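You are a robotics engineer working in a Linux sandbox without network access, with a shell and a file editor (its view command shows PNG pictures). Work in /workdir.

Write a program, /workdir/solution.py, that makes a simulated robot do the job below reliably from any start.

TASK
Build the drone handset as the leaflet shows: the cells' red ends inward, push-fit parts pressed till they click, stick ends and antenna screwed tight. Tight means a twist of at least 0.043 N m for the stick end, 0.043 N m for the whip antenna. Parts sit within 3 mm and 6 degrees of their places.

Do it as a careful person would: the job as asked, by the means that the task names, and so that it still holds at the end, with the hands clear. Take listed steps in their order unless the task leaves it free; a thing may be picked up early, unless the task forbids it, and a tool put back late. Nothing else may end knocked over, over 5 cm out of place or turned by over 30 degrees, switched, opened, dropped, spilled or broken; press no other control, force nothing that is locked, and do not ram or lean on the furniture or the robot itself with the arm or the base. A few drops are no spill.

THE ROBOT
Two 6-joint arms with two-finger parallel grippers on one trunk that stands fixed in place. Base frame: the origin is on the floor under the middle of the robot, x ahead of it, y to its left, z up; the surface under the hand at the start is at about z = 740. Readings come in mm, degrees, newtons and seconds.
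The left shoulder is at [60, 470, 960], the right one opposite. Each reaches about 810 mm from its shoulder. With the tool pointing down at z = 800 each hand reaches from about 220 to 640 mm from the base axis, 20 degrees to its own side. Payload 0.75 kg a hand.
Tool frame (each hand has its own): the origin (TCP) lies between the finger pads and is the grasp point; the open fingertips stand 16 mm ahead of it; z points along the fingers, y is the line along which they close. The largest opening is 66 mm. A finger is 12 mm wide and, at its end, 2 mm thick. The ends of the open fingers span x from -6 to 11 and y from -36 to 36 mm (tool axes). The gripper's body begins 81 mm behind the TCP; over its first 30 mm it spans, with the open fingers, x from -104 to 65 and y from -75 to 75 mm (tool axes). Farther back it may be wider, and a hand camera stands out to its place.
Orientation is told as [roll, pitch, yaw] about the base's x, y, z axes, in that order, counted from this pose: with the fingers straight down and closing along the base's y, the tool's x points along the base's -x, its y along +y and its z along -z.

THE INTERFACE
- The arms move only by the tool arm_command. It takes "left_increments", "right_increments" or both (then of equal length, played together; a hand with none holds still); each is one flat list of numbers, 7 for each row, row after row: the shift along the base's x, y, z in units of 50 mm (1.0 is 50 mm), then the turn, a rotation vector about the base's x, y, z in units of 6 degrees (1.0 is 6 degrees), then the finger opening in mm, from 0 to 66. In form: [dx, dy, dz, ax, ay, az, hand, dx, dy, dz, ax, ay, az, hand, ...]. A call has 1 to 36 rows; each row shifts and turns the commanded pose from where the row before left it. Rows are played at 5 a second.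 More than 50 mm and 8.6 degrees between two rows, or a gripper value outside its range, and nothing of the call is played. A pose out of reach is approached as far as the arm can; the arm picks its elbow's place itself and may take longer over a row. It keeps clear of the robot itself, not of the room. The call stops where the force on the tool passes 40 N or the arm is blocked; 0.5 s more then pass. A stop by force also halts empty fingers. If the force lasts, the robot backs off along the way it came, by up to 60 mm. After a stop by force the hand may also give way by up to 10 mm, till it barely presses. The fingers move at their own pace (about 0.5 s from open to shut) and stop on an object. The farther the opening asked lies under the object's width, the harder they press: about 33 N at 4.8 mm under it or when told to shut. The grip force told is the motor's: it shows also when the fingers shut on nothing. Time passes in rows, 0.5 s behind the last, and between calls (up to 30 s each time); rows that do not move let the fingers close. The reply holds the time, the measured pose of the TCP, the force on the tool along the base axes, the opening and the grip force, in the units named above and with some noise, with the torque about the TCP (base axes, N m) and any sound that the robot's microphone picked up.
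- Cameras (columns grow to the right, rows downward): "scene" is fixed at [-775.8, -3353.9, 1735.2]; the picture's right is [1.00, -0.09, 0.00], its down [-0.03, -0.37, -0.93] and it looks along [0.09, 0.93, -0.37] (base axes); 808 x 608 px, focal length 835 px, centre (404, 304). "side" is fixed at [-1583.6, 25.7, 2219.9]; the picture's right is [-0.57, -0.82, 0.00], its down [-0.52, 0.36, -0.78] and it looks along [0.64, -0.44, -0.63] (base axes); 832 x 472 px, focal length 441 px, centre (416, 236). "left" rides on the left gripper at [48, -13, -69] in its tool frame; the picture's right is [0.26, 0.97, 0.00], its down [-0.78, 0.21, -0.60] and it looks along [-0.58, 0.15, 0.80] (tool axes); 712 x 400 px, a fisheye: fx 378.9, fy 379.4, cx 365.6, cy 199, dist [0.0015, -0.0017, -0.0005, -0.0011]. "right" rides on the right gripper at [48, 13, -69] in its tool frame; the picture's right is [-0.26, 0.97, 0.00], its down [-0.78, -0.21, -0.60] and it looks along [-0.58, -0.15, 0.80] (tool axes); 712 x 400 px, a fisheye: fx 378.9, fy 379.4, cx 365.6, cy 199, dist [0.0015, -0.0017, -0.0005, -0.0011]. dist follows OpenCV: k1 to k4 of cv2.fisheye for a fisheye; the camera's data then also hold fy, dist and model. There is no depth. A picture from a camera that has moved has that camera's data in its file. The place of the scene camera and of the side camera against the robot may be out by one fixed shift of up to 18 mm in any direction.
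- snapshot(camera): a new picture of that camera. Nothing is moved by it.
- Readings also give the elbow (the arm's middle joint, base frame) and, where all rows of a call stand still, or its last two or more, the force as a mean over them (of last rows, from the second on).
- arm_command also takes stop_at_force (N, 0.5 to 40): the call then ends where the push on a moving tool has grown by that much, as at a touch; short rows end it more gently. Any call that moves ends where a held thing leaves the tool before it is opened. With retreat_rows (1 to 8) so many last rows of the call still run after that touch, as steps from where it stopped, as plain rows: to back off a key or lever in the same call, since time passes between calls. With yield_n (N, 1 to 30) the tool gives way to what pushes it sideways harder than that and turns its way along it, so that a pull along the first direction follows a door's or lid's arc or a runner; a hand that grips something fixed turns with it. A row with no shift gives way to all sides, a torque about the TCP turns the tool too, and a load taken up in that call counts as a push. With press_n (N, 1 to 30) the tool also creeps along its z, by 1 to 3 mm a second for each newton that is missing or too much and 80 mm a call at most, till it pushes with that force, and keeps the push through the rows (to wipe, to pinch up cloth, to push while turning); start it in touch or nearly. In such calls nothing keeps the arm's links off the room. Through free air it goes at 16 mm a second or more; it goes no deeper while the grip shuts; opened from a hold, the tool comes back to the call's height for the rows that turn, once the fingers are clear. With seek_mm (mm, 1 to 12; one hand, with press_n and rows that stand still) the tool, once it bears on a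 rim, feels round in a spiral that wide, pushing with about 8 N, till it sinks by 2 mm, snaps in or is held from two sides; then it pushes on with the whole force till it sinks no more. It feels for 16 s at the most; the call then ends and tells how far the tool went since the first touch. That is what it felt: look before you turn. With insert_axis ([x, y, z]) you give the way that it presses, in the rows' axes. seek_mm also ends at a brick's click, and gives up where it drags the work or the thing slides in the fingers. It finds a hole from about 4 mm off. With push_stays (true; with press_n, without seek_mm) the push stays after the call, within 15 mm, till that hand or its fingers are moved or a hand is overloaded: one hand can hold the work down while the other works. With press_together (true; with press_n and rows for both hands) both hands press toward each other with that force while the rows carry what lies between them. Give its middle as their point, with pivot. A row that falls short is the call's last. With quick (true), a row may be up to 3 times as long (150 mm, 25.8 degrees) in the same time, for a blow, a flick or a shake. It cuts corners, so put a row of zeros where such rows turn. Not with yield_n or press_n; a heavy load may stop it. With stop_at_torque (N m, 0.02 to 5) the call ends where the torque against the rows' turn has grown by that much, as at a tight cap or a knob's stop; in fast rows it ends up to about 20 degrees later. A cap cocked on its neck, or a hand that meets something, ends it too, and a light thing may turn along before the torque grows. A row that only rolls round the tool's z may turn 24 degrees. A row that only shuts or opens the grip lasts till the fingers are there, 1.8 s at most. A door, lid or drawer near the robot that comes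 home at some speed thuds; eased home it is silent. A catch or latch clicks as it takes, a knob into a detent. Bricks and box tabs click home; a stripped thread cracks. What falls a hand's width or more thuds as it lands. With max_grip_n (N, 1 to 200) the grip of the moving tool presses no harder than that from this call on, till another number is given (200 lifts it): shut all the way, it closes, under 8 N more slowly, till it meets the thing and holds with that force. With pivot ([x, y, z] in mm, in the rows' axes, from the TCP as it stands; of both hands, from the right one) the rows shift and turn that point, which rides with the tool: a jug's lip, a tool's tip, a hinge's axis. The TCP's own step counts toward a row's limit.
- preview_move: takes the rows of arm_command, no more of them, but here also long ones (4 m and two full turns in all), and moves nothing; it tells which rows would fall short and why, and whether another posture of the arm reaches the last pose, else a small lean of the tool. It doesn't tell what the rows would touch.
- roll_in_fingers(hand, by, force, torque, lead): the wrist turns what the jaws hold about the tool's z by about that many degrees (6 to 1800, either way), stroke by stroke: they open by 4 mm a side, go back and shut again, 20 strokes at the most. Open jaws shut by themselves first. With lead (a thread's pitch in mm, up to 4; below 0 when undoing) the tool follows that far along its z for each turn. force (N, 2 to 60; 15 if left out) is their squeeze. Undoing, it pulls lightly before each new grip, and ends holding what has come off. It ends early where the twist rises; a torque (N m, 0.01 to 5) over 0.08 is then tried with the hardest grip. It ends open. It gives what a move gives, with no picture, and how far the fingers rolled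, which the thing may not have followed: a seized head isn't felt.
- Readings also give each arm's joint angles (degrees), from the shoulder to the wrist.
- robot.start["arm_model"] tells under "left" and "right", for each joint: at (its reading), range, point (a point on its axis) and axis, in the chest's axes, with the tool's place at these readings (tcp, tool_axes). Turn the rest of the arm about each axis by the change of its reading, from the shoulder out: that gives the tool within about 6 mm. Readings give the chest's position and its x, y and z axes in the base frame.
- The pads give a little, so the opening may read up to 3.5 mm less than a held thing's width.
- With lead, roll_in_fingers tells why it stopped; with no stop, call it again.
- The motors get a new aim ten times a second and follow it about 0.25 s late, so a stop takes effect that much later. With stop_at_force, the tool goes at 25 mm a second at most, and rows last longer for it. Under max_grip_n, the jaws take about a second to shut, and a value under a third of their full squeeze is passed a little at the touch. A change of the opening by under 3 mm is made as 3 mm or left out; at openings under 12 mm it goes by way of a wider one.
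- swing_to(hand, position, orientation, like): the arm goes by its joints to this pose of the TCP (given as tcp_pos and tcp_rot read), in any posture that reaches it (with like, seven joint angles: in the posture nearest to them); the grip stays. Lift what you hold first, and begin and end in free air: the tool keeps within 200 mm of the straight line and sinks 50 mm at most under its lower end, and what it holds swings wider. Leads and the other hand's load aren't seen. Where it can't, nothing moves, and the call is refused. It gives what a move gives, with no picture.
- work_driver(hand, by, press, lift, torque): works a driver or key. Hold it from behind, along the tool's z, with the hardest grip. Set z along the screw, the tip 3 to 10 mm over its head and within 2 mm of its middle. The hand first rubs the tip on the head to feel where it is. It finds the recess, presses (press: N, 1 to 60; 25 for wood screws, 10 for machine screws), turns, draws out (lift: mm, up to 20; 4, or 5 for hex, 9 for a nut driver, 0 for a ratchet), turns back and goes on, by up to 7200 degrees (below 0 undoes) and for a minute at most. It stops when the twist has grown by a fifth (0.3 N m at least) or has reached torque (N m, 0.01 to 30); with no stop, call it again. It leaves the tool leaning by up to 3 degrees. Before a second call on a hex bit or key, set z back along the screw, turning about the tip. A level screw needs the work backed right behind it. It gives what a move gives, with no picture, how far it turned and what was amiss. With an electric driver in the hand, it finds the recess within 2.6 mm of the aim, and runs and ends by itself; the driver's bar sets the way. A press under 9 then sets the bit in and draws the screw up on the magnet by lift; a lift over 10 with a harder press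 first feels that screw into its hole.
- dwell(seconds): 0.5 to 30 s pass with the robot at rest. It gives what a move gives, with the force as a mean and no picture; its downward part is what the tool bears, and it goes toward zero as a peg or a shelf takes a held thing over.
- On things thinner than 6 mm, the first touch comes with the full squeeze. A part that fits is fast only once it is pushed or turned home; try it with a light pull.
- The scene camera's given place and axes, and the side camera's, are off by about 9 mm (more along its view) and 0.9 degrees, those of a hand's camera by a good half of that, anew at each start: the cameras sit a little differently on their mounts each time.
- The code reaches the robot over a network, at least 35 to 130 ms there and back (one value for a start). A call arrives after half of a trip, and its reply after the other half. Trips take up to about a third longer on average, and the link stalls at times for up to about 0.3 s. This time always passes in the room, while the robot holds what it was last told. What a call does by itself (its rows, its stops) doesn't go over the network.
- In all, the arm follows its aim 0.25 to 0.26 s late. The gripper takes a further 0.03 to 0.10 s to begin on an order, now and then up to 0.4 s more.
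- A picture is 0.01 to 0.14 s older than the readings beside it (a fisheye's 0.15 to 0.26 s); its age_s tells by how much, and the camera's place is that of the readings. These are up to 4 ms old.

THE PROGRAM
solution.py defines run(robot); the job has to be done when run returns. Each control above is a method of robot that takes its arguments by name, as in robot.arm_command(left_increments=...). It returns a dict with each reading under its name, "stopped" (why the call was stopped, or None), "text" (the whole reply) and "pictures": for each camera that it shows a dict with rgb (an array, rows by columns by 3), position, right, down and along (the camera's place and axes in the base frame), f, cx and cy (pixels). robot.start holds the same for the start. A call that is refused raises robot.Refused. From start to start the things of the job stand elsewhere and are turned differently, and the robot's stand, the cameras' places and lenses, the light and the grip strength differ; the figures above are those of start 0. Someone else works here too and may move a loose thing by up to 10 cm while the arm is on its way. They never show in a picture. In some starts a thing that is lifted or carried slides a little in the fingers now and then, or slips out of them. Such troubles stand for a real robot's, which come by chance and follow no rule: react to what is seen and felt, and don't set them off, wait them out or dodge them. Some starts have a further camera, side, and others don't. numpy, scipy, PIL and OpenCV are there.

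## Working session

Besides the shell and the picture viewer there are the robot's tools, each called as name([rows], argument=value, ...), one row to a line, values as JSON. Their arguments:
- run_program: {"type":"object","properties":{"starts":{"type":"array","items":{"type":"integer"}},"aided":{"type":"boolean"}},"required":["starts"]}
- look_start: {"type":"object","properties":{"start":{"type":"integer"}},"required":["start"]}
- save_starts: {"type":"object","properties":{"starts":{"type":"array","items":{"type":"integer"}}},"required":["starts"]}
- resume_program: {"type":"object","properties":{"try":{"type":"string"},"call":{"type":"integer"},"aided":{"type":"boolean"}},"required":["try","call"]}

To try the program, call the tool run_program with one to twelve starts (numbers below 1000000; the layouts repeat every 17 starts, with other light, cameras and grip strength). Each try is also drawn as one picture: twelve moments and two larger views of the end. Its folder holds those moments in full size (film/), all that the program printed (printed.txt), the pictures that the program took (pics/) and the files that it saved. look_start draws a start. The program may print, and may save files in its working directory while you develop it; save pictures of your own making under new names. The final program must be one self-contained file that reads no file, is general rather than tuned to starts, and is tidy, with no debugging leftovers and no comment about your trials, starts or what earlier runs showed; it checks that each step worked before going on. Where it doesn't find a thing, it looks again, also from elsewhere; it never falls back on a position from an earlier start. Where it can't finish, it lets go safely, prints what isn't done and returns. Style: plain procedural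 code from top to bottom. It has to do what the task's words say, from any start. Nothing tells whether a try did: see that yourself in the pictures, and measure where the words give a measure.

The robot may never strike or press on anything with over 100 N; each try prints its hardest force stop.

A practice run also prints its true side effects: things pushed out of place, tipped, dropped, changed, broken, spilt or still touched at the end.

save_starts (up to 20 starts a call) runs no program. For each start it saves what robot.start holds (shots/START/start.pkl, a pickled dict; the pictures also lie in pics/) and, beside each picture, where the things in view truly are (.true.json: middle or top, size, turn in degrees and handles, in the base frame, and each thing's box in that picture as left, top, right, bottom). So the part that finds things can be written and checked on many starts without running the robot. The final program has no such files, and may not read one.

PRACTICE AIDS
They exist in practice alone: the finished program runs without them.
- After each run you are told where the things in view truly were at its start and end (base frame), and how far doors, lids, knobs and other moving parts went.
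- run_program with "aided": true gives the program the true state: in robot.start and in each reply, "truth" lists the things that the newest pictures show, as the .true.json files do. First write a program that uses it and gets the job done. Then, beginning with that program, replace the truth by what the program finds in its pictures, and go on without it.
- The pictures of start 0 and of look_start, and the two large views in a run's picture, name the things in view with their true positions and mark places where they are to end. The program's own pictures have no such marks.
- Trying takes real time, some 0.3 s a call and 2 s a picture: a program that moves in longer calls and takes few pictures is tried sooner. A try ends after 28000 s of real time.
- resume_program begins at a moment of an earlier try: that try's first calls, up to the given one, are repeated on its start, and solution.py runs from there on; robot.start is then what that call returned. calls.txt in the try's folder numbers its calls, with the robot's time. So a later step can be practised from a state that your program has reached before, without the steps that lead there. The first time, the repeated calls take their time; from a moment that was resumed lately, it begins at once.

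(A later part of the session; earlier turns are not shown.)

```bash
cd /workdir && cat src/70_map.py src/72_strays.py src/75_plan.py
```

```text
# ---------------------------------------------------------------- what is in the way

MAP_ORIGIN, MAP_SIZE = np.array([150, -560]), (760, 1320)
RACK_HEIGHT, TALLEST = 11, 85


def map_clutter(views):
    """Heights of everything but the parts, per square millimetre: what no view shows to be free counts as filled."""
    cells = np.moveaxis(np.mgrid[:MAP_SIZE[0]:2, :MAP_SIZE[1]:2], 0, -1) + MAP_ORIGIN + 0.5
    heights = np.full(cells.shape[:2], TALLEST, np.float32) if world.clutter is None else world.clutter[::2, ::2].copy()
    for view in views:
        to_camera = inv(camera_pose(view))
        bare = view.hues == HUES.index("table")
        bare |= np.any([silhouette(solids, to_camera @ pose, 4) for solids, pose in known_solids()], axis=0)
        low = bare | (view.hues == HUES.index("wood"))
        bare, low = (cv2.erode(cv2.medianBlur((mask & view.free).astype(np.uint8), 5), np.ones((5, 5))) for mask in (bare, low))
        near = norm(cells - camera_pose(view)[:2, 3], axis=-1) < 380
        for level in (0, 5, RACK_HEIGHT, 18, 26, 36, 48, 62):
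            open_ = near & (heights > level)
            pixels = project(apply(to_camera, np.c_[cells[open_], np.full(open_.sum(), world.table + level)]))
            pixels = np.clip(pixels.round().astype(int) + 1, 0, [WIDTH + 1, HEIGHT + 1])
            free = np.pad(bare if level < RACK_HEIGHT else low, 1)[pixels[:, 1], pixels[:, 0]]
            heights[open_] = np.where(free, level, heights[open_])
    heights[cells[..., 0] < np.where(cells[..., 1] > -370, 278, 262)] = 0
    heights = cv2.medianBlur(heights, 3)
    racks = cv2.morphologyEx((heights == RACK_HEIGHT).astype(np.uint8), cv2.MORPH_OPEN, np.ones((3, 3)))
    for contour in cv2.findContours(racks, cv2.RETR_EXTERNAL, cv2.CHAIN_APPROX_SIMPLE)[0]:
        corners = cv2.boxPoints(cv2.minAreaRect(contour))
        if cv2.contourArea(contour) > max(500, 0.65 * cv2.contourArea(corners)):
            rack = cv2.fillConvexPoly(np.zeros_like(heights), corners.round().astype(np.int32), RACK_HEIGHT)
            heights = np.maximum(heights, rack)
    world.clutter = np.kron(heights, np.ones((2, 2), np.float32))


def stamp(heights, solids, pose):
    """Raises a height map to the tops of these solids."""
    for solid in solids:
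        points = apply(pose, solid.starts)
        cells = np.clip(points[:, :2] - MAP_ORIGIN, 0, np.array(MAP_SIZE) - 1)
        low, high = cells.min(0).astype(int), cells.max(0).astype(int) + 2
        window = heights[low[0]:high[0], low[1]:high[1]]
        hull = cv2.convexHull(((cells - low)[:, ::-1] * 16).astype(np.int32))
        top = cv2.fillConvexPoly(np.zeros_like(window), hull, points[:, 2].max() - world.table, cv2.LINE_4, 4)
        np.maximum(window, top, out=window)


def height_map(*without):
    """Heights above the table of everything that stands on it, except for these parts."""
    heights = world.clutter.copy()
    for solids, pose in known_solids(*without):
        stamp(heights, solids, pose)
    return heights


def widened(heights, radius):
    return cv2.dilate(heights, cv2.getStructuringElement(cv2.MORPH_ELLIPSE, (2 * radius + 1, 2 * radius + 1)))


def headroom(heights, poses, points):
    """For each of a stack of poses: how high the lowest of these points stays above a height map."""
    spots = placed(poses, points)
    cells = np.clip((spots[..., :2] - MAP_ORIGIN).round().astype(int), 0, np.array(MAP_SIZE) - 1)
    return (spots[..., 2] - world.table - heights[cells[..., 0], cells[..., 1]]).min(1)


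def some_points(kind):
    return MODELS[kind].points[::len(MODELS[kind].points) // 150 + 1]


def finger_points(gap):
    """Points on the two fingers, in the tool frame."""
    back, along, out, side = np.meshgrid([0, 2, 4, 7, 10, 14, 19, 25, 32, 40, 50, 62], np.linspace(0, 1, 5), [0, 1], [-1, 1])
    return np.stack([-1.5 - 0.355 * back + along * (11 + 0.55 * back),
                     side * (gap / 2 + 0.1 * back + out * (1.6 + 0.36 * back)), 15 - back], -1).reshape(-1, 3)


BODY_POINTS = np.array([(x, y, z) for x, z in ((-36, -84), (-24, -63), (-8, -63), (8, -63), (24, -63), (34, -84))
                        for y in range(-76, 77, 12)]
                       + [(x, y, z) for x, z in ((46, -76), (56, -72), (66, -81), (-50, -100), (-64, -100), (-78, -97),
                                                 (-91, -95), (-104, -95)) for y in range(-30, 31, 12)], float)


# ---------------------------------------------------------------- finding a part that has gone astray

WOOD = (0.57, 0.44, 0.24)
TABLE_EDGE = 252


def surface(kind):
    """Points spread over the outside of a kind of part, with their normals and the index of their colours."""
    solids, corners, chance = SOLIDS[kind], MODELS[kind].points, np.random.default_rng(0)
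    colours, found = sorted({solid.colour for solid in solids}), []
    for eye in 400 * unit(chance.normal(size=(80, 3))):
        directions = unit(chance.uniform(corners.min(0), corners.max(0), (3, 3)) - eye)
        found += [np.r_[eye + distance * direction, normal, colours.index(solids[k].colour)]
                  for direction, distance, k, normal in zip(directions, *cast(solids, eye, directions)) if k >= 0]
    found = np.array(found)[:140]
    return Record(points=found[:, :3], normals=found[:, 3:6], index=found[:, 6].astype(int), colours=colours)


def unlike(image, colour):
    """How far, from 0 to 1, each pixel is from a colour that may be in light or shade."""
    wanted = np.log(np.asarray(colour) + 0.05)
    ratio = np.log(np.maximum(image, 0) + 0.05) - wanted
    light = ratio.mean(-1)
    squares = ratio.var(-1) / (0.04 + 0.22 * wanted.std(-1)) ** 2 + (light / np.where(light > 0, 0.4, 0.8)) ** 2
    return squares / (squares + 1.5)


def evidence(view, colours, others):
    """For every second pixel: how much better each colour explains it than these solids do, and their distance."""
    pixels = np.moveaxis(np.mgrid[:HEIGHT:2, :WIDTH:2][::-1], 0, -1)
    seen = render(view, others, inv(camera_pose(view)), pixels.reshape(-1, 2)).reshape(*pixels.shape[:2], 5)
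    image = cv2.GaussianBlur(view.image, (0, 0), 0.8)[::2, ::2]
    known = np.min([unlike(image, np.roll(seen[..., 2:], shift, (0, 1)))
                    for shift in itertools.product((-1, 0, 1), repeat=2)], axis=0)
    known = np.where(np.isinf(seen[..., 0]), np.minimum(known, unlike(image, WOOD)), known)
    counted = view.free[::2, ::2] & (on_plane(view, pixels, 0)[..., 0] > TABLE_EDGE)
    gains = np.array([(known - unlike(image, 0.85 * np.array(colour))) * counted for colour in colours])
    return Record(to_camera=inv(camera_pose(view)), gains=np.pad(gains, ((0, 0), (1, 1), (1, 1))),
                  distances=np.pad(seen[..., 0], 1))


def support(skin, clues, poses):
    """For each of a stack of poses of a part: how much evidence its outside covers in the views."""
    total = 0
    for clue in clues:
        in_camera = clue.to_camera @ poses
        points = placed(in_camera, skin.points)
        distances = norm(points, axis=2)
        facing = np.maximum(0, -(skin.normals @ np.swapaxes(in_camera[:, :3, :3], 1, 2) * points).sum(2) / distances)
        column, row = np.moveaxis(np.clip(project(points) / 2 + 1.5, 0, [WIDTH // 2 + 1, HEIGHT // 2 + 1]).astype(int), -1, 0)
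        gains = clue.gains[skin.index, row, column] * (distances < clue.distances[row, column] + 3)
        total = total + 4 * (facing * gains).mean(1)
    return total / len(clues)


def likely_poses(part, skin, clues):
    """Poses of a part, resting on something near where it was, that the colours in the views speak for."""
    heights, bare, chance = height_map(part), np.zeros(MAP_SIZE), np.random.default_rng(0)
    middle, extent = skin.points.mean(0), some_points(part.kind)[::2]

    def rated(rotations, middles):
        poses = np.tile(np.eye(4), (len(middles), 1, 1))
        poses[:, :3, :3], poses[:, :3, 3] = rotations, middles - rotations @ middle
        free = headroom(heights, poses, extent)
        poses[:, 2, 3] -= free - np.clip(free, np.maximum(-7, free - headroom(bare, poses, extent)), 1)
        return poses, support(skin, clues, poses) - 0.003 * placed(poses, middle[None])[:, 0, 2]

    resting = np.tile(turn([0 * X, 180 * X, 90 * X, -90 * X, 90 * Y, -90 * Y]), (500, 1, 1))
    tries = [rated(turn(chance.uniform(0, 360, (3000, 1)) * Z) @ turn(chance.normal(0, lean, (3000, 3))) @ resting,
                   middle_of(part) + chance.uniform(-reach, reach, (3000, 3)) * [1, 1, 0] + 99 * Z)
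             for lean in (0, 0, 8, 20) for reach in (45, 90, 140)]
    poses, rates = (np.concatenate(column) for column in zip(*tries))
    for count, step in ((600, 4), (300, 3), (150, 2), (100, 1.2), (100, 0.7)):
        best = np.argsort(-rates)[:count]
        poses, rates = poses[best], rates[best]
        for _ in range(3000 // count * 2):
            changed, new = rated(turn(chance.normal(0, 3 * step, (count, 3))) @ poses[:, :3, :3],
                                 placed(poses, middle[None])[:, 0] + chance.normal(0, step, (count, 3)))
            poses[new > rates], rates = changed[new > rates], np.maximum(new, rates)
    return poses[np.argsort(-rates)]


def same_pose(kind, a, b, millimetres, degrees):
    """Whether a part lies nearly alike at two poses."""
    symmetry = KINDS[kind].symmetry
    if kind == "cell":
        turned_by = angle(a[:3, 0], b[:3, 0])
    else:
        yaw = heading((inv(a) @ b)[:, 0]) * symmetry
        turned_by = max(angle(a[:3, 2], b[:3, 2]), abs((yaw + 180) % 360 - 180) / max(symmetry, 1))
    return norm(apply(a, KINDS[kind].middle) - apply(b, KINDS[kind].middle)) < millimetres and turned_by < degrees


def find_stray(part, views):
    """What these views show to be likeliest for a part that lies anyhow near where it was: a part with its merit."""
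    kind, skin, others = part.kind, surface(part.kind), scenery(middle_of(part), 220, part)
    clues, starts = [evidence(view, skin.colours, others) for view in views], []
    twins = [middle_of(other) for other in on_table() if other.kind == kind and other is not part]
    for pose in likely_poses(part, skin, clues):
        if len(starts) < 8 and not any(same_pose(kind, pose, start, 4, 12) for start in starts):
            starts.append(pose)

    def refined(start):
        pose, fits = fit_views(kind, start, views, others=scenery(apply(start, KINDS[kind].middle), 90, part))
        found = Record(kind=kind, pose=pose, seat=None, places=part.places)
        found.edges, found.colours = np.mean([each.score for each in fits]), support(skin, clues, pose[None])[0]
        settle_pose(found)
        found.merit = found.edges + found.colours + 0.08 * found.flat
        found.merit -= any(norm(twin - middle_of(found)) < 7 for twin in twins)
        return found

    starts += [part.pose] + [laid_down(kind, pose, upper_side(pose)) for pose in starts[:4]]
    choices = [refined(start) for start in starts]
    for _ in range(3):
        choices = sorted(choices, key=lambda found: -found.merit)[:3]
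        choices += [refined(found.pose) for found in choices]
    best = max(choices, key=lambda found: found.merit)
    debug("stray", None, part, views, choices, best)
    return best


# ---------------------------------------------------------------- planning grips and places

MARGINS = ((7, 4, 0), (4.5, 2, 12), (3, 1, 30), (2, 0, 70), (1.2, 0, 140))
TIP_CLEARANCE = 2.0


def room(heights):
    """A height map widened for each of MARGINS: (play beside each finger, widening, cost)."""
    return [widened(heights, grow) for _, grow, _ in MARGINS] + [widened(heights, 8)]


def play_for(maps, poses, width):
    """For each tool pose: the most play with which the open hand stands free, and its cost (infinite for none)."""
    play, cost = np.zeros(len(poses)), np.full(len(poses), np.inf)
    open_ = headroom(maps[-1], poses, BODY_POINTS) > 4
    for heights, (margin, _, price) in zip(maps, MARGINS):
        index = np.nonzero(open_ & (cost == np.inf))[0]
        index = index[headroom(heights, poses[index], finger_points(min(width + 2 * margin, OPEN))) > 0.3]
        play[index], cost[index] = margin, price
    return play, cost


def reach_cost(hand, poses):
    """Infinite for tool poses out of reach; growing toward the limits, and high where a step has failed before."""
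    degrees, millimetres = leeway(hand, poses)
    cost = 1.5 * np.maximum(0, 14 - degrees) + 4 * np.maximum(0, 28 - millimetres)
    for change in (inv(pose) @ poses for failed, pose in world.failures if failed == hand):
        cost += 50 * ((norm(change[:, :3, 3], axis=1) < 25) & (np.trace(change, axis1=1, axis2=2) > 3.85))
    return np.where((degrees > 1.5) & (millimetres > 0), cost, np.inf)


def standoff(pose, distance=42):
    """Where the hand waits and looks before it goes to this pose."""
    return pose @ frame(-distance * Z)


def upright(part):
    return part.pose[2, 2] > 0.97 and (part.flat or part.kind == "antenna")


def fitting_grips(kind):
    """The grips from straight above, in the part's frame, with their holds."""
    spec = KINDS[kind]
    aside = 0 if kind in ("stick end", "antenna") else 2.5
    tool = frame(aside * X, TOOL_DOWN)
    return [(frame((*hold.point[:2], spec.tip + 15), (heading(hold.axis) + side) * Z) @ tool, hold)
            for hold in spec.holds if not hold.cost for side in (90, -90)]


def seat_poses(seat):
    """The poses in the back shell that are all alike for the part of this seat."""
    return np.array([seat.pose @ frame(rotation=yaw * Z) for yaw in np.arange(0, 360, 360 / (KINDS[seat.kind].symmetry or 24))])


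def seat_cost(goals, grip, width, maps):
    """How good a grip is for putting a part at each of these poses in the shell: play for the fingers and cost."""
    poses = world.shell @ goals @ grip
    play, cost = play_for(maps, poses, width - 4.5)
    return np.maximum(play - 2.25, 0.5), cost + reach_cost("left", poses) + reach_cost("left", frame(45 * Z) @ poses)


def within_reach(seat):
    """Whether the left hand can put a part into a seat as the handset lies now."""
    maps = room(height_map())
    return any(seat_cost(seat_poses(seat), grip, hold.width, maps)[1].min() < np.inf for grip, hold in fitting_grips(seat.kind))


def plan_fitting(part, seat):
    """The best grip of the left hand that takes a part as it stands right to its seat, or None."""
    if not upright(part):
        return None
    maps, goals, plans = room(height_map(part)), seat_poses(seat), []
    for grip, hold in fitting_grips(part.kind):
        poses = np.array([part.pose @ grip, standoff(part.pose @ grip)])
        play, cost = play_for(maps, poses[:1], hold.width)
        cost = cost[0] + reach_cost("left", poses).sum() + 0.05 * abs(joints_for("left", poses[0])[5])
        if cost < np.inf:
            slack, costs = seat_cost(goals, grip, hold.width, maps)
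            costs = costs + 0.15 * np.abs(joints_for("left", world.shell @ goals @ grip)[:, 5])
            k = costs.argmin()
            plans.append(Record(hand="left", grip=grip, hold=hold, width=hold.width, play=play[0], cost=cost + costs[k],
                                goal=goals[k], slack=slack[k]))
    return min((plan for plan in plans if plan.cost < np.inf), key=lambda plan: plan.cost, default=None)


def above_table(poses, width):
    """Tool poses raised, in the plane between the fingers, as far as the fingertips need; and how far that was."""
    low = (finger_points(min(width + 10, OPEN)) @ poses[:, 2, :3].T + poses[:, 2, 3]).min(0)
    climb = poses[:, 2, :3] * [1, 0, 1]
    shift = climb * (np.maximum(0, world.table + TIP_CLEARANCE - low) / (climb ** 2).sum(1))[:, None]
    raised = poses.copy()
    raised[:, :3, 3] += np.einsum("nij,nj->ni", poses[:, :3, :3], shift)
    return raised, shift


def carrying_grips(part, maps, offset):
    """All grips, so far off the middle of a hold, by which either hand can take a part as it lies; the best first."""
    plans = []
    tilts = (-56, -49, -40, -30, -15, 0, 15, 30, 42)
    round_ = not KINDS[part.kind].symmetry and abs(part.pose[2, 2]) > 0.7
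    for hold in KINDS[part.kind].holds:
        axis = part.pose[:3, :3] @ hold.axis
        if abs(axis[2]) > (0.6 if KINDS[part.kind].symmetry or hold.cost or round_ else 0.1):
            continue
        for skew in (0, -15, 15, -30, 30, -42, 42) if 5 < hold.width < 40 and not round_ else (0,):
            width = (hold.width + 14 * abs(np.sin(np.radians(skew)))) / np.cos(np.radians(skew))
            ways = np.array(list(itertools.product((90, -90), (0,) if round_ else (0, -12, 12, -24, 24), tilts)))
            poses = np.tile(np.eye(4), (len(ways), 1, 1))
            poses[:, :3, :3] = (turn((heading(axis) + skew + ways[:, :1]) * Z) @ TOOL_DOWN
                                @ turn(ways[:, 1:2] * X) @ turn(ways[:, 2:] * Y))
            poses[:, :3, 3] = apply(part.pose, hold.point) + poses[:, :3, :3] @ (offset - [3.5, 0, 10])
            poses, shift = above_table(poses, width)
            costs = (1.3 * abs(skew) + 120 * (skew / 30) ** 2) * (2 if hold.axis is Z else 1)
            costs = costs + hold.cost + np.abs(ways[:, 1:]) @ [2, 0.15] + 8 * (ways[:, 2] > 0)
            costs = np.where((shift[:, 2] + offset[2] > -5) & (np.abs(shift[:, 0] + offset[0]) < 5.5), costs, np.inf)
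            for hand in HANDS:
                total = costs + reach_cost(hand, poses) + reach_cost(hand, standoff(poses))
                index = np.nonzero(total < np.inf)[0]
                play, cost = play_for(maps, poses[index], width)
                cost += np.maximum(play_for(maps, standoff(poses[index], 20), width)[1] - 100, 0)
                plans += [Record(hand=hand, grip=inv(part.pose) @ poses[k], hold=hold, width=width, play=own,
                                 cost=total[k] + extra)
                          for k, own, extra in zip(index, play, cost) if extra < np.inf]
    return sorted(plans, key=lambda plan: plan.cost)


def squared(grip, hold):
    """What a grip becomes when the closing fingers turn the part square between them."""
    axis = hold.axis * np.sign(hold.axis @ grip[:3, 1])
    rotation = unit(np.cross(grip[:3, 1], axis)) * angle(grip[:3, 1], axis)
    grip = frame(hold.point, rotation) @ frame(-hold.point) @ grip
    return shifted(grip, axis * (axis @ (hold.point - grip[:3, 3])))


def raising_grip(kind, up):
    """The slanting grip, in the part's frame, that stands it up again when this side of it points up."""
    return frame(KINDS[kind].middle, np.array([Z, np.cross(-up, Z), -up]).T) @ frame(rotation=-49 * Y) @ frame((-6, 0, -12))


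def work_left(kind, poses):
    """A measure of the handling that a part would still need at each of these poses before it can be fitted."""
    middles = poses[:, :3, :3] @ KINDS[kind].middle + poses[:, :3, 3]
    distance = norm((middles - shoulder("left"))[:, :2], axis=1)
    if poses[0, 2, 2] < -0.9:
        return 450 + 0.3 * distance
    if poses[0, 2, 2] > 0.9:
        ready = np.min([reach_cost("left", standoff(poses @ grip)) for grip, _ in fitting_grips(kind)[:2]], axis=0)
        return np.minimum(ready + 0.15 * np.maximum(0, distance - 480), 150 + 0.3 * distance)
    grips = poses @ raising_grip(kind, poses[0, 2, :3])
    return np.minimum(150 + reach_cost("left", grips) + reach_cost("left", standoff(grips)), 300 + 0.3 * distance)


def plan_place(part, hand, grip, width, maps, spots):
    """The best place for a part that is held by this grip: its pose there and the cost, or None."""
    up = upper_side(part.pose)
    ups = [up] + ([Z] if up[2] == 0 else [X, -X, Y, -Y] if up[2] < 0 else [])
    spots = spots[norm(spots[:, :2] - shoulder(hand)[:2], axis=1) < 740]
    choices = []
    for up in ups:
        resting = laid_down(part.kind, part.pose, up)
        resting = frame(-apply(resting, KINDS[part.kind].middle) * [1, 1, 0]) @ resting
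        poses = np.array([frame(rotation=yaw * Z) @ resting for yaw in range(0, 360, 15)])
        if headroom(np.zeros(MAP_SIZE), poses[:1] @ grip, BODY_POINTS)[0] < 4:
            continue
        poses = np.repeat(poses[None], len(spots), 0)
        poses[:, :, :2, 3] += spots[:, None, :2]
        poses = poses.reshape(-1, 4, 4)
        costs = reach_cost(hand, poses @ grip) + np.repeat(spots[:, 2], 24)
        poses, costs = poses[costs < np.inf], costs[costs < np.inf]
        if not len(poses):
            continue
        costs += work_left(part.kind, poses) + reach_cost(hand, standoff(poses @ grip, 35))
        costs += 0.04 * norm(poses[:, :2, 3] - part.pose[:2, 3], axis=1) + 0.04 * np.abs(joints_for(hand, poses @ grip)[:, 3:]).sum(1)
        order = np.argsort(costs)[:min(3000, np.isfinite(costs).sum())]
        for first in range(0, len(order), 150):
            index = order[first:first + 150]
            free = headroom(maps[-1], poses[index], some_points(part.kind)) > -0.5
            for coming in [grip] + ([raising_grip(part.kind, up)] if up[2] == 0 else []):
                free &= headroom(maps[-1], standoff(poses[index] @ coming, 30), BODY_POINTS) > 4
                free &= headroom(maps[-1], poses[index] @ coming, BODY_POINTS) > 4
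                free &= headroom(maps[0], frame(2 * Z) @ poses[index] @ coming, finger_points(min(width + 12, OPEN))) > 0
            if free.any():
                choices.append((poses[index[free][0]], costs[index[free][0]]))
                break
    return min(choices, key=lambda choice: choice[1], default=None)


def free_spots(part, heights):
    """Places on the table with room for a part, each as x, y and the cost of its neighbours being near."""
    distance = cv2.distanceTransform((heights < 3).astype(np.uint8), cv2.DIST_L2, 5)
    extent = np.abs(MODELS[part.kind].points - KINDS[part.kind].middle)[:, :2].max(0)
    step = 25 if part.kind == "front shell" else 16
    spots = np.array(list(itertools.product(range(300, 690, step), range(-200, 620, step))))
    around = distance[tuple((spots - MAP_ORIGIN).T)]
    cost = 2.5 * np.maximum(0, (0 if part.kind == "front shell" else extent.max()) + 30 - around)
    for earlier in part.places:
        cost += 200 * (norm(spots - earlier[:2], axis=1) < 50)
    return np.c_[spots, cost][around > (extent.min() * 0.6 if part.kind == "front shell" else extent.min() + 14)]


def table_map(part):
    """The height map for putting a part down, with the ground that is to stay clear filled in."""
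    heights = height_map(part)
    heights[:268 - MAP_ORIGIN[0]] = 5
    for pose in world.reserved:
        stamp(heights, [box(0, 0, 200, 156, 0, 5, GREY)], pose)
    return heights


def plan_carrying(part):
    """The grip from which a part can be put down so that least is left to do, or None."""
    heights, round_part = table_map(part), room(height_map(part))
    maps, spots, best, seen = room(heights), free_spots(part, heights), None, set()
    for offset in (0 * Z, -2.5 * Z, 3 * X, -3 * X, -4.5 * Z, 3 * X - 3 * Z, -3 * X - 3 * Z):
        if best and best.own_cost < 130:
            break
        for plan in carrying_grips(part, round_part, offset):
            plan.own_cost = plan.cost + 12 * norm(offset)
            kind_of_grip = (plan.hand, *np.round(7 * plan.grip[2, :3]), round(7 * (part.pose @ plan.grip)[2, 0]), *offset)
            if best and plan.own_cost > best.cost:
                break
            if kind_of_grip not in seen:
                seen.add(kind_of_grip)
                place = plan_place(part, plan.hand, squared(plan.grip, plan.hold), plan.hold.width, maps, spots)
                if place and (not best or plan.own_cost + place[1] < best.cost):
                    best = Record(**{**vars(plan), "cost": plan.own_cost + place[1]}, place=place[0])
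    return best


def cheapest(planner, parts):
    """The part for which the planner has the best plan, or None."""
    plans = [(plan.cost, k) for k, plan in enumerate(map(planner, parts)) if plan]
    return parts[min(plans)[1]] if plans else None
```

```bash
cd /workdir && cat src/80_handle.py src/82_fit.py src/85_shell.py src/90_main.py
```

```text
# ---------------------------------------------------------------- taking and putting down

def find_bore(part, view):
    """Turns the pose of a plain round part end for end if a close view shows its dark bore to be at the other end."""
    length, radius = BORED[part.kind]
    in_camera, ring = inv(camera_pose(view)) @ part.pose, np.c_[circle(np.arange(0, 360, 30)), np.zeros(12)]
    for height, outward in ((0, -1), (length, 1)):
        if outward * unit(inv(in_camera)[:3, 3] - height * Z)[2] > 0.3:
            colours = sample(view.image, project(apply(in_camera, np.array([ring, radius * ring]) + height * Z)))
            inner, outer = colours.max(2).mean(1)
            clear = (hues(colours[1]) == HUES.index(KINDS[part.kind].hue)).mean() > 0.7
            debug("bore", None, outward, clear, float(inner / outer))
            if clear and (inner < 0.78 * outer) == (outward > 0):
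                part.pose = part.pose @ frame(length * Z, 180 * X)


def look_closely(hand, part):
    """Takes the pose of a part anew from a picture made just before it is gripped."""
    view = take_view(hand)
    camera, spec = camera_pose(view), KINDS[part.kind]
    standing_round = not spec.symmetry and abs(part.pose[2, 2]) > 0.7
    guesses = [turned(part, yaw) for yaw in ((0,) if standing_round else (0, -9, 9))]
    if part.kind == "main board":
        guesses.append(turned(part, 180))
    if part.flat or upright(part):
        prior = spread((0.7, 0.7, 0.1 if standing_round else 10), (8, 8, 1), part.pose)
    else:
        prior = spread(8, (6, 6, 3), part.pose)
    others = scenery(middle_of(part), 120, part)
    fits = [search(view, MODELS[part.kind], [inv(camera) @ guess], 9, prior, 2.5, 2, (8, 4, 2.5), others=others)
            for guess in guesses]
    found, skin = max(fits, key=lambda found: found.score), surface(part.kind)
    colours = support(skin, [evidence(view, skin.colours, others)], (camera @ found.in_camera)[None])[0]
    debug("close", part, view, found, float(colours), untwist(inv(part.pose) @ camera @ found.in_camera))
    if found.score + colours < 0.4:
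        raise Trouble("the %s is not where it was" % part.kind)
    part.pose = camera @ found.in_camera
    if part.kind in BORED:
        find_bore(part, view)
    if part.flat:
        part.pose = laid_down(part.kind, part.pose, upper_side(part.pose))


def fit_held(view, part, firm, **scene):
    """Takes the pose of a held part anew; `firm` is the prior for one that has not slid in the fingers."""
    mount, model = arms[view.hand].mount, MODELS[part.kind]
    held = inv(mount) @ part.in_hand
    found = fit(view, model, held, firm, (7, 4, 2.5), **scene)
    starts = [inv(mount) @ shifted(part.in_hand, shift) for shift in (-3 * Z, 0 * Z, 3 * Z, 7 * Z, 4 * X, -4 * X)]
    slid = [fit(view, model, start, spread((1, 5, 2), (2, 0.5, 2), part.in_hand), (7, 4, 2.5), **scene) for start in starts]
    found = max([found] + slid, key=lambda each: each.score + 0.17 * (each is found))
    if found.score > 0.3:
        part.in_hand = mount @ found.in_camera
    return found


def pick(part, planner):
    """Grips a part in the way that the planner chooses, after a close look, and lifts it; gives the plan."""
    for _ in range(3):
        plan, before = planner(part), part.pose
        if not plan:
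            raise Trouble("there is no way to grip the %s" % part.kind)
        hand = plan.hand
        travel(hand, standoff(part.pose @ plan.grip), OPEN)
        look_closely(hand, part)
        change = untwist(inv(before) @ part.pose)
        if norm(change[:3]) < 12 and norm(apply(before, KINDS[part.kind].middle) - middle_of(part)) < 7:
            break
    else:
        raise Trouble("the %s was not seen twice in the same place" % part.kind)
    arm = arms[hand]
    goal = above_table((part.pose @ plan.grip)[None], plan.width)[0][0]
    near = standoff(goal, 13)
    move(hand, near, gap=plan.width + 2 * plan.play, speed=15)
    settle(hand, near, (min(1.5, 0.3 * plan.play), 3))
    move(hand, goal, speed=7, pause=1)
    settle(hand, goal, (2.5, 1.2), tries=2)
    if norm((tool_pose(hand) - goal)[:3, 3]) > 5:
        raise Trouble("the fingers did not get round the %s" % part.kind)
    move(hand, gap=0, pause=3)
    debug("gripped", None, untwist(inv(goal) @ tool_pose(hand)), arm.gap, plan.width)
    if not max(1, plan.hold.width - 4) < arm.gap < plan.width + 4:
        move(hand, gap=plan.width + 2 * plan.play, pause=3)
        raise Trouble("the fingers did not close on the %s" % part.kind)
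    grip = inv(part.pose) @ tool_pose(hand)
    part.in_hand = inv(squared(grip, plan.hold) if arm.gap < plan.hold.width + 1.5 else grip)
    arm.holding = part
    if not move(hand, lifted(hand, tool_pose(hand), 30), speed=12):
        raise Trouble("the %s could not be lifted" % part.kind)
    view, before = take_view(hand), part.in_hand
    found = fit_held(view, part, spread((0.7, 0.7, 2), (1.5, 0.5, 0.6), part.in_hand))
    debug("hand", part, view, found, untwist(part.in_hand @ inv(before)))
    return plan


def press(hand, forces, rows, clicks=np.inf):
    """Pushes down with each of these forces till the tool sinks no more or the count of clicks is passed; then rests."""
    for force in forces:
        for _ in range(4):
            height = tool_pose(hand)[2, 3]
            send(hand, [[0] * 6 + [arms[hand].opening]] * rows, press_n=force, insert_axis=[0.0, 0.0, -1.0])
            debug("pressed", None, force, world.clicks - clicks, height - tool_pose(hand)[2, 3])
            if world.clicks > clicks or height - tool_pose(hand)[2, 3] < 2.5:
                break
        if world.clicks > clicks:
            break
    anchor(hand)


def sway(hand, force, reach, degrees):
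    """Pushes down lightly while the tool goes to and fro in all level directions and about its axis."""
    phase = np.linspace(0, 2 * np.pi, 34)
    path = np.c_[reach / 50 * np.sin(np.outer(phase, (2, 3))), np.zeros((len(phase), 3)), degrees / 6 * np.sin(4 * phase)]
    send(hand, [[*step, arms[hand].opening] for step in np.diff(path, axis=0)], press_n=force, insert_axis=[0.0, 0.0, -1.0])
    anchor(hand)


def release(hand):
    """Takes what a hand held to stay where it is now."""
    part, arms[hand].holding = arms[hand].holding, None
    part.pose = tool_pose(hand) @ part.in_hand


def let_go(hand, gap):
    """Opens the fingers this far and draws them off."""
    move(hand, gap=gap, max_grip_n=200)
    away = standoff(tool_pose(hand), 32)
    move(hand, away if reachable(hand, away) else lifted(hand, tool_pose(hand), 32), speed=12, pause=0)


def put_down(hand):
    """Sets the held part on the table where least is left to do with it."""
    arm = arms[hand]
    part = arm.holding
    part.pose = tool_pose(hand) @ part.in_hand
    heights = table_map(part)
    place = plan_place(part, hand, inv(part.in_hand), arm.gap, room(heights), free_spots(part, heights))
    if not place:
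        raise Trouble("there is no room for the %s" % part.kind)
    goal = place[0] @ inv(part.in_hand)
    travel(hand, shifted(goal, 14 * Z))
    move(hand, shifted(goal, 2 * Z), speed=8, pause=0)
    press(hand, [3], 4)
    debug("placed", None, untwist(inv(place[0]) @ tool_pose(hand) @ part.in_hand))
    release(hand)
    let_go(hand, arm.gap + 13)
    part.pose = laid_down(part.kind, part.pose, upper_side(place[0]))
    part.flat = True
    part.places.append(middle_of(part))


def carry(part):
    """Brings a part a step nearer to being ready for fitting."""
    put_down(pick(part, plan_carrying).hand)


# ---------------------------------------------------------------- fitting

TIGHT = 0.055


def handset_solids():
    fitted = [part for part in world.parts if part.seat is not None]
    return SOLIDS["back shell"] + [solid for part in fitted for solid in moved(SOLIDS[part.kind], part.seat)]


def sight_handset(view, spans=(5, 18)):
    """Takes the pose of the handset from a view of the left hand, searching wider and wider; gives the fit or None."""
    arm, camera, model = arms["left"], camera_pose(view), make_model(handset_solids(), 2)
    hidden = ~view.free
    if arm.holding:
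        hidden = hidden | silhouette(SOLIDS[arm.holding.kind], inv(arm.mount) @ arm.holding.in_hand, 3)
    for span in spans:
        turns = sorted(np.arange(-(span // 5), span // 5 + 1) * 3, key=abs)[:25]
        found = search(view, model, [inv(camera) @ world.shell @ frame(rotation=yaw * Z) for yaw in turns], span,
                       spread((0.7, 0.7, 2), (4, 4, 1.5)), 3 + span / 40, 1 + span // 8, (10, 6, 4, 2.5), hidden=hidden)
        debug("handset", None, span, found.score, found.length, untwist(inv(world.shell) @ camera @ found.in_camera))
        if found.score > (0.3 if span == spans[-1] else 0.4) and found.length > 100:
            world.shell = camera @ found.in_camera
            return found
    return None


def locate_handset():
    """Looks at the handset from above, if need be from farther off and from other sides, and takes its pose anew."""
    target = world.shell[:3, 3] + 10 * Z
    for nearest, swing, spans in ((230, 0, (18,)), (330, 0, (60,)), (330, 35, (120,)), (330, -35, (120,))):
        poses = [looking("left", target, distance, heading(target - shoulder("left")) + swing, 62 - less)
                 for less in (0, 12) for distance in range(nearest, 420, 20)]
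        for pose in [pose for pose in poses if reachable("left", pose, 3)][:1]:
            travel("left", pose, None if arms["left"].holding else OPEN)
            if sight_handset(take_view("left"), spans):
                world.shell = levelled(world.shell)
                return
    raise Trouble("the handset was not found")


def look_at_work():
    """Takes the poses of the handset and of the part in the left hand from one picture; tells whether it could."""
    arm, view = arms["left"], take_view("left")
    part, before = arm.holding, arm.holding.in_hand
    if part.kind != "front shell" and not sight_handset(view):
        return False
    others = moved(handset_solids(), world.shell)
    found = fit_held(view, part, spread((0.3, 0.3, 1), (0.8, 0.3, 0.3), part.in_hand), others=others)
    debug("work", part, view, found, untwist(part.in_hand @ inv(before)))
    return True


def misfit(goal):
    """The pose of the held part, as rotation vector and shift, against its goal in the back shell."""
    return untwist(inv(world.shell @ goal) @ tool_pose("left") @ arms["left"].holding.in_hand)


def line_up(seat, goal):
    """Brings the held part over its seat, turned as it has to be; gives the force that a free descent reads."""
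    part = arms["left"].holding
    tallest = max(solid.starts[:, 2].max() for solid in handset_solids())
    hover = goal @ frame(seat.hover * Z)
    high = goal @ frame(max(seat.hover + 10, tallest + 6 - goal[2, 3]) * Z)
    for _ in range(3):
        travel("left", world.shell @ high @ inv(part.in_hand))
        if look_at_work():
            break
        locate_handset()
    else:
        raise Trouble("the handset was not recognised")
    if not reachable("left", world.shell @ goal @ inv(part.in_hand)):
        raise Trouble("the place of the %s is out of reach" % part.kind)
    if norm(misfit(high)[3:5]) > 4:
        move("left", world.shell @ high @ inv(part.in_hand), speed=8, pause=0)
    move("left", world.shell @ hover @ inv(part.in_hand), speed=8)
    free_force = arms["left"].force[2]
    size = norm(MODELS[part.kind].points[:, :2], axis=1).max() if KINDS[part.kind].symmetry else 1
    look_at_work()
    for _ in range(3):
        error = misfit(hover)
        debug("hover", None, error)
        if abs(error[2]) < max(0.25, np.degrees(0.25 / size)) and norm(error[:2]) < 1.5:
            break
        move("left", world.shell @ hover @ inv(part.in_hand), speed=8)
    return free_force


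def toward(goal, offset=(0, 0)):
    """The level shift that would bring the held part this far beside its goal."""
    return (world.shell @ goal)[:3, :3] @ np.r_[offset - misfit(goal)[3:5], 0]


def enter(seat, goal, free_force):
    """Lowers the held part into its seat; each time it lands on the rim it is lifted, shifted and lowered again."""
    arm, clicks, landings = arms["left"], world.clicks, []
    part = arm.holding
    for _ in range(5):
        error = misfit(goal)
        if error[5] < seat.rim + 4.5 and norm(error[3:5]) < 1.5:
            break
        nudge("left", toward(goal) - np.clip(error[5] - seat.rim - 3, -2, 4) * Z, part.in_hand[:3, 3])
    for _ in range(40):
        error, point = misfit(goal), part.in_hand[:3, 3]
        gap, load = error[5] - seat.rim, arm.force[2] - free_force
        debug("enter", None, error, round(gap, 1), round(load, 1), len(landings))
        if gap < -min(2.2, 0.5 * seat.rim) or world.clicks > clicks or (landings and gap < min(min(landings), 1.5) - 2.2):
            return True
        if len(landings) > 14:
            break
        if load > (2 if gap < 2 else 4):
            landings.append(gap)
            if len(landings) % 3 == 2 and gap < 1 and part.kind in ("switch", "knob"):
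                press("left", [12], 4, clicks)
                continue
            if len(landings) == 3 and min(landings) > 2 and part.kind != "front shell":
                sight = apply(part.in_hand, KINDS[part.kind].middle) - arm.mount[:3, 3]
                part.in_hand = shifted(part.in_hand, sight * min(landings) / sight[2])
                landings = [0.0] * 3
                debug("slid", None, gap)
            look_at_work()
            offset = circle(137.5 * len(landings))[0] * np.clip(0.2 * (len(landings) - 2), 0, 1.6)
            went = hop("left", 0.8 * toward(goal, offset) + np.clip((load - 4) / 3, -1, 2.5) * Z, 0, point, 2)
        elif gap > 1 and not landings:
            went = hop("left", 0.8 * toward(goal) - (gap + 1) * Z, 0, point, 0.5 * (gap > 2))
        else:
            went = hop("left", -1.6 * Z, 0, point, 0)
        if not went:
            break
    return False


def press_home(seat, goal, clicks):
    """Presses the held part down till it clicks or lies in its seat, working it to and fro if need be."""
    for effort in range(3):
        if world.clicks > clicks:
            break
        if effort or seat.kind == "front shell":
            sway("left", 3, 3 if seat.kind == "front shell" else 1.5, 2)
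        press("left", (6, 13, 19, 23, 27, 30)[:4 + effort] if seat.joint == "clicks" else [6], 6, clicks)
        error = misfit(goal)
        debug("home", None, effort, world.clicks - clicks, error)
        if seat.joint != "clicks" and norm(error[3:5]) < 4.5 and error[5] < (2.2 if seat.joint == "lies" else seat.rim - 2):
            return True
    return seat.joint == "clicks" and world.clicks > clicks


def screw_tight(seat):
    """Turns the part between the fingers down its thread, the last of the way in short strokes with a firm grip.

    Tells whether the twist rose far enough above that of the running thread.
    """
    arm, spec = arms["left"], KINDS[seat.kind]
    width, grip = spec.holds[0].width, seat.pose @ frame((spec.tip + 15) * Z, TOOL_DOWN)
    anchor("left", joints_for("left", shifted(tool_pose("left"), -2 * Z)))
    done, running, tightening, misses = 135 - arm.joints[5], [], [], 0
    roll("left", 135)
    while misses < 4 and done < seat.thread + 900:
        stroke = np.clip(seat.thread - 100 - done, 40, 270)
        move("left", gap=width + 12, max_grip_n=8 if stroke > 40 else 28)
        if misses:
            sight_handset(take_view("left"), (5,))
        anchor("left", np.r_[joints_for("left", world.shell @ grip)[:5], arm.aim[5]])
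        roll("left", -stroke / 2)
        move("left", gap=0, pause=7)
        for to in np.linspace(-stroke / 2, stroke / 2, max(4, int(stroke / 38) + 1))[1:]:
            if abs(arm.gap - width) > 3.5:
                break
            done += to - arm.aim[5]
            roll("left", to)
            (running if stroke > 40 else tightening).append(arm.twist)
        misses = misses + 1 if abs(arm.gap - width) > 3.5 else 0
        debug("stroke", None, round(done), arm.gap, misses, float(np.mean(running[-7:])), tightening[-3:])
        if len(tightening) > 8 and done > seat.thread + 90 and np.mean(tightening[-9:]) > np.median(running) + TIGHT:
            return True
    return False


def in_place(part):
    """Whether a picture, or in doubt a search from several sides, shows a part in its seat."""
    move("left", gap=OPEN)
    view = take_view("left")
    sight_handset(view)
    part.pose = world.shell @ part.seat
    others = scenery(middle_of(part), 120, part)
    found = fit(view, MODELS[part.kind], inv(camera_pose(view)) @ part.pose, spread(2, (1, 1, 2)), (7, 4, 2.5), others=others)
    debug("done", part, view, found, untwist(inv(part.pose) @ camera_pose(view) @ found.in_camera))
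    if found.score > 0.5:
        return True
    found = find_stray(part, look_about(middle_of(part)))
    return found.merit > 0.4 and same_pose(part.kind, found.pose, part.pose, 4, 7)


def fit_part(part, seat):
    """Takes a part, puts it into its seat, drives it home and checks that it is there."""
    if part.kind == "front shell":
        plan = plan_fitting(part, seat)
        travel("left", world.shell @ plan.goal @ frame(seat.hover * Z + 5 * Z) @ plan.grip, OPEN)
        if not sight_handset(take_view("left")):
            locate_handset()
    plan, clicks = pick(part, lambda part: plan_fitting(part, seat)), world.clicks
    debug("held", None, part, seat, plan)
    if not any(enter(seat, plan.goal, line_up(seat, plan.goal)) and press_home(seat, plan.goal, clicks)
               for _ in range(1 if part.kind == "front shell" else 3)):
        raise Trouble("the %s did not go into its place" % part.kind)
    arms["left"].holding, part.seat = None, plan.goal
    felt = seat.joint == "clicks" or seat.joint == "screws" and any(screw_tight(seat) for _ in range(2))
    let_go("left", plan.hold.width + 12 if seat.joint == "screws" else arms["left"].gap + 2 * plan.slack + 2.2)
    if not felt and not in_place(part):
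        part.seat = None
        raise Trouble("the %s is not in its place" % part.kind)
    if not felt and seat.joint == "screws":
        world.doubts.append("a %s was not felt to be tight" % part.kind)
    world.shell = levelled(world.shell)


# ---------------------------------------------------------------- bringing the back shell within reach

def shell_way(shift):
    """Poses of the back shell along a straight shift over the table."""
    return [shifted(world.shell, share * shift) for share in np.linspace(0, 1, int(norm(shift) / 15) + 2)]


def in_the_way(shift):
    """The parts that the back shell, or the fingers that draw it, would meet on this shift."""
    if norm(shift) < 1:
        return []
    frames = inv(np.array(shell_way(shift)))
    return [part for part in loose()
            if (np.abs(placed(frames @ part.pose, some_points(part.kind))[..., :2]) < [102, 77]).all(2).any()]


def plan_shell():
    """The shift of the back shell that brings all seats under the left hand and leaves least to clear away."""
    outline_points = np.array([(x, y, 0) for x in range(-95, 96, 10) for y in range(-72, 73, 12)], float)
    choices = []
    for shift in np.array(list(itertools.product(range(-150, 31, 10), range(-20, 301, 10), [0]))):
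        place = world.shell[:3, 3] + shift
        distance = norm((place - shoulder("left"))[:2])
        if 380 < distance < 490 and place[0] > 365:
            cost = max(0, distance - 445) + 0.3 * max(0, 250 - place[1]) + 0.1 * norm(shift) + 20 * (norm(shift) > 0)
            cost += sum(130 if part.kind == "front shell" else 60 for part in in_the_way(shift))
            cost += 1000 * (headroom(world.clutter, np.array(shell_way(shift)[1:]), outline_points).min() < -6)
            choices.append((cost, shift))
    return min(choices, key=lambda choice: choice[0], default=(0, 0 * Z))[1]


def draw_shell(shift):
    """Takes the handset by its wall, or by the front shell's handle, and slides it over the table."""
    maps, gap = room(height_map()), 18
    grips = [frame((x, y, 24), yaw * Z) @ frame(rotation=TOOL_DOWN) @ frame(rotation=tilt * Y) @ frame(-4 * X)
             for x, y, yaws in ((-90.45, 0, (90, -90)), (90.45, 0, (90, -90)), (0, -68.65, (0, 180)))
             for yaw in yaws for tilt in (0, -15, -30)]
    for part in world.parts:
        if part.kind == "front shell" and part.seat is not None:
            grips, gap = [part.seat @ grip for grip, _ in fitting_grips(part.kind)], 38
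    costs = [reach_cost("left", np.array([standoff(world.shell @ grip), world.shell @ grip, shifted(world.shell @ grip, shift)])).sum()
             + 0.5 * angle(grip[:3, 2], -Z) - 10 * unit(shift) @ unit(world.shell[:3, :3] @ grip[:3, 3])
             + 100 * (headroom(maps[1], (world.shell @ grip)[None], finger_points(gap))[0] < 0) for grip in grips]
    grip = grips[np.argmin(costs)]
    travel("left", standoff(world.shell @ grip), gap)
    move("left", standoff(world.shell @ grip, 14), speed=15)
    settle("left", standoff(world.shell @ grip, 14), (1.5, 3))
    move("left", world.shell @ grip, speed=8)
    move("left", gap=0, pause=3)
    held = inv(tool_pose("left")) @ world.shell
    move("left", *[pose @ inv(held) for pose in shell_way(shift)[1:]], speed=17)
    world.shell = tool_pose("left") @ held
    move("left", gap=gap, pause=2)
    move("left", lifted("left", tool_pose("left"), 35), speed=15, pause=0)


def bring_shell():
    """Clears the way for the back shell and draws it to where the left hand reaches all of it."""
    shift = plan_shell()
    if norm(shift) > 0:
        world.reserved = shell_way(shift)
        for part in in_the_way(shift):
            attempt(carry, part)
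        world.reserved = []
        locate_handset()
        draw_shell(shift)
    locate_handset()


# ---------------------------------------------------------------- the job

def take_stock(views):
    find_parts(views)
    map_clutter(views)


def search_table():
    """Looks over the whole table again, from other places than before."""
    world.rounds += 1
    shift = (0, 25, -25, 12, -12)[world.rounds % 5]
    take_stock(look_round("right", shift) + look_round("left", shift))


def free_hands():
    """Sets down whatever the hands still hold."""
    for hand, arm in arms.items():
        for _ in range(3):
            try:
                if arm.holding:
                    move(hand, lifted(hand, tool_pose(hand), 30), speed=12)
                    put_down(hand)
            except Trouble as trouble:
                print("Setting down again:", trouble)
                world.failures.append(world.goal)
        if arm.holding:
            press(hand, [3], 10)
            release(hand)
            let_go(hand, arm.gap + 13)


def look_for(part):
    """Looks for a part round where it was, and again where it seems to be if that is off to the side."""
    for _ in range(2):
        views = look_about(middle_of(part))
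        if views[0].hand == "left" and part.kind != "front shell" and norm((part.pose - world.shell)[:2, 3]) < 150:
            sight_handset(views[0], (5, 18))
            world.shell = levelled(world.shell)
        before, part = part, find_stray(part, views)
        if norm((middle_of(part) - middle_of(before))[:2]) < 45:
            break
    if part.merit > 0.55:
        world.parts.append(part)
    take_stock(views)


def recover(part):
    """Forgets where a part was taken to be and looks for it: near there, then in the handset, then all over the table."""
    free_hands()
    world.parts = [other for other in world.parts if other is not part]
    wanted = missing(part.kind)
    look_for(part)
    if missing(part.kind) == wanted:
        part.pose = shifted(world.shell, 20 * Z)
        look_for(part)
    if missing(part.kind) == wanted:
        search_table()


def attempt(step, part, *more):
    """Does a step with a part; tells whether it worked, and finds the part anew if not."""
    try:
        step(part, *more)
        return True
    except Trouble as trouble:
        print("Trying again:", trouble)
        debug("TROUBLE", None, trouble)
    world.failures.append(world.goal)
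    recover(part)
    return False


def loose(kind=None):
    return [part for part in world.parts if part.seat is None and kind in (None, part.kind)]


def neighbours(parts):
    """The loose parts that lie close to any of these."""
    return [other for other in loose() for part in parts
            if other.kind != part.kind and norm(middle_of(other) - middle_of(part)) < (150 if "shell" in other.kind else 75)]


def unstack():
    """Moves the parts that lie on other things to the bare table, and looks at what was under them."""
    for _ in range(8):
        resting = [part for part in loose() if not part.flat and not upright(part) and plan_carrying(part)]
        if not resting:
            return
        part = max(resting, key=lambda part: middle_of(part)[2])
        place = middle_of(part)
        if attempt(carry, part) and any(map(missing, KINDS)):
            take_stock(look_about(place))


def work_toward(seat):
    """Does the next step toward filling a seat; tells whether it is filled."""
    unstack()
    if not within_reach(seat):
        bring_shell()
    parts = loose(seat.kind)
    ready = cheapest(lambda part: plan_fitting(part, seat), parts)
    if ready:
        return attempt(fit_part, ready, seat)
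    movable = cheapest(plan_carrying, parts) or cheapest(plan_carrying, neighbours(parts))
    if movable:
        if movable.kind != seat.kind:
            movable.places.append(middle_of(movable))
        attempt(carry, movable)
    else:
        search_table()
    return False


def fill(seat):
    """Gets a part of the right kind ready and fits it into this seat."""
    for _ in range(14):
        try:
            if work_toward(seat):
                return
        except Trouble as trouble:
            print("Going on after:", trouble)
            debug("TROUBLE2", None, trouble)
    raise Trouble("the %s could not be fitted" % seat.kind)


def get_ready():
    """Calibrates the arms and finds everything on the table."""
    for hand in HANDS:
        find_mount(hand)
    for shift in (0, 25, -25):
        views = look_round("right", shift) + look_round("left", shift)
        sighting = find_shell(views)
        if sighting:
            break
    else:
        raise Trouble("the back shell was not found")
    sightings = [sighting]
    adjust(sightings)
    for hand in HANDS:
        calibrate(hand, sightings)
    debug("views", None, views)
    take_stock(views)


def withdraw():
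    """Empties the hands and takes them away from the work."""
    free_hands()
    for hand in HANDS:
        move(hand, *route(hand, parking(hand)), parking(hand), gap=OPEN)


def run(robot):
    seats = list(SEATS)
    begin(robot)
    try:
        get_ready()
        unstack()
        bring_shell()
        while seats:
            fill(seats[0])
            seats.pop(0)
    except (Trouble, robot.Refused) as trouble:
        print("Stopped:", trouble)
    withdraw()
    if seats:
        print("Not fitted:", ", ".join(seat.kind for seat in seats))
    else:
        print("The handset is built" + "".join(", but " + doubt for doubt in world.doubts) + ".")
```

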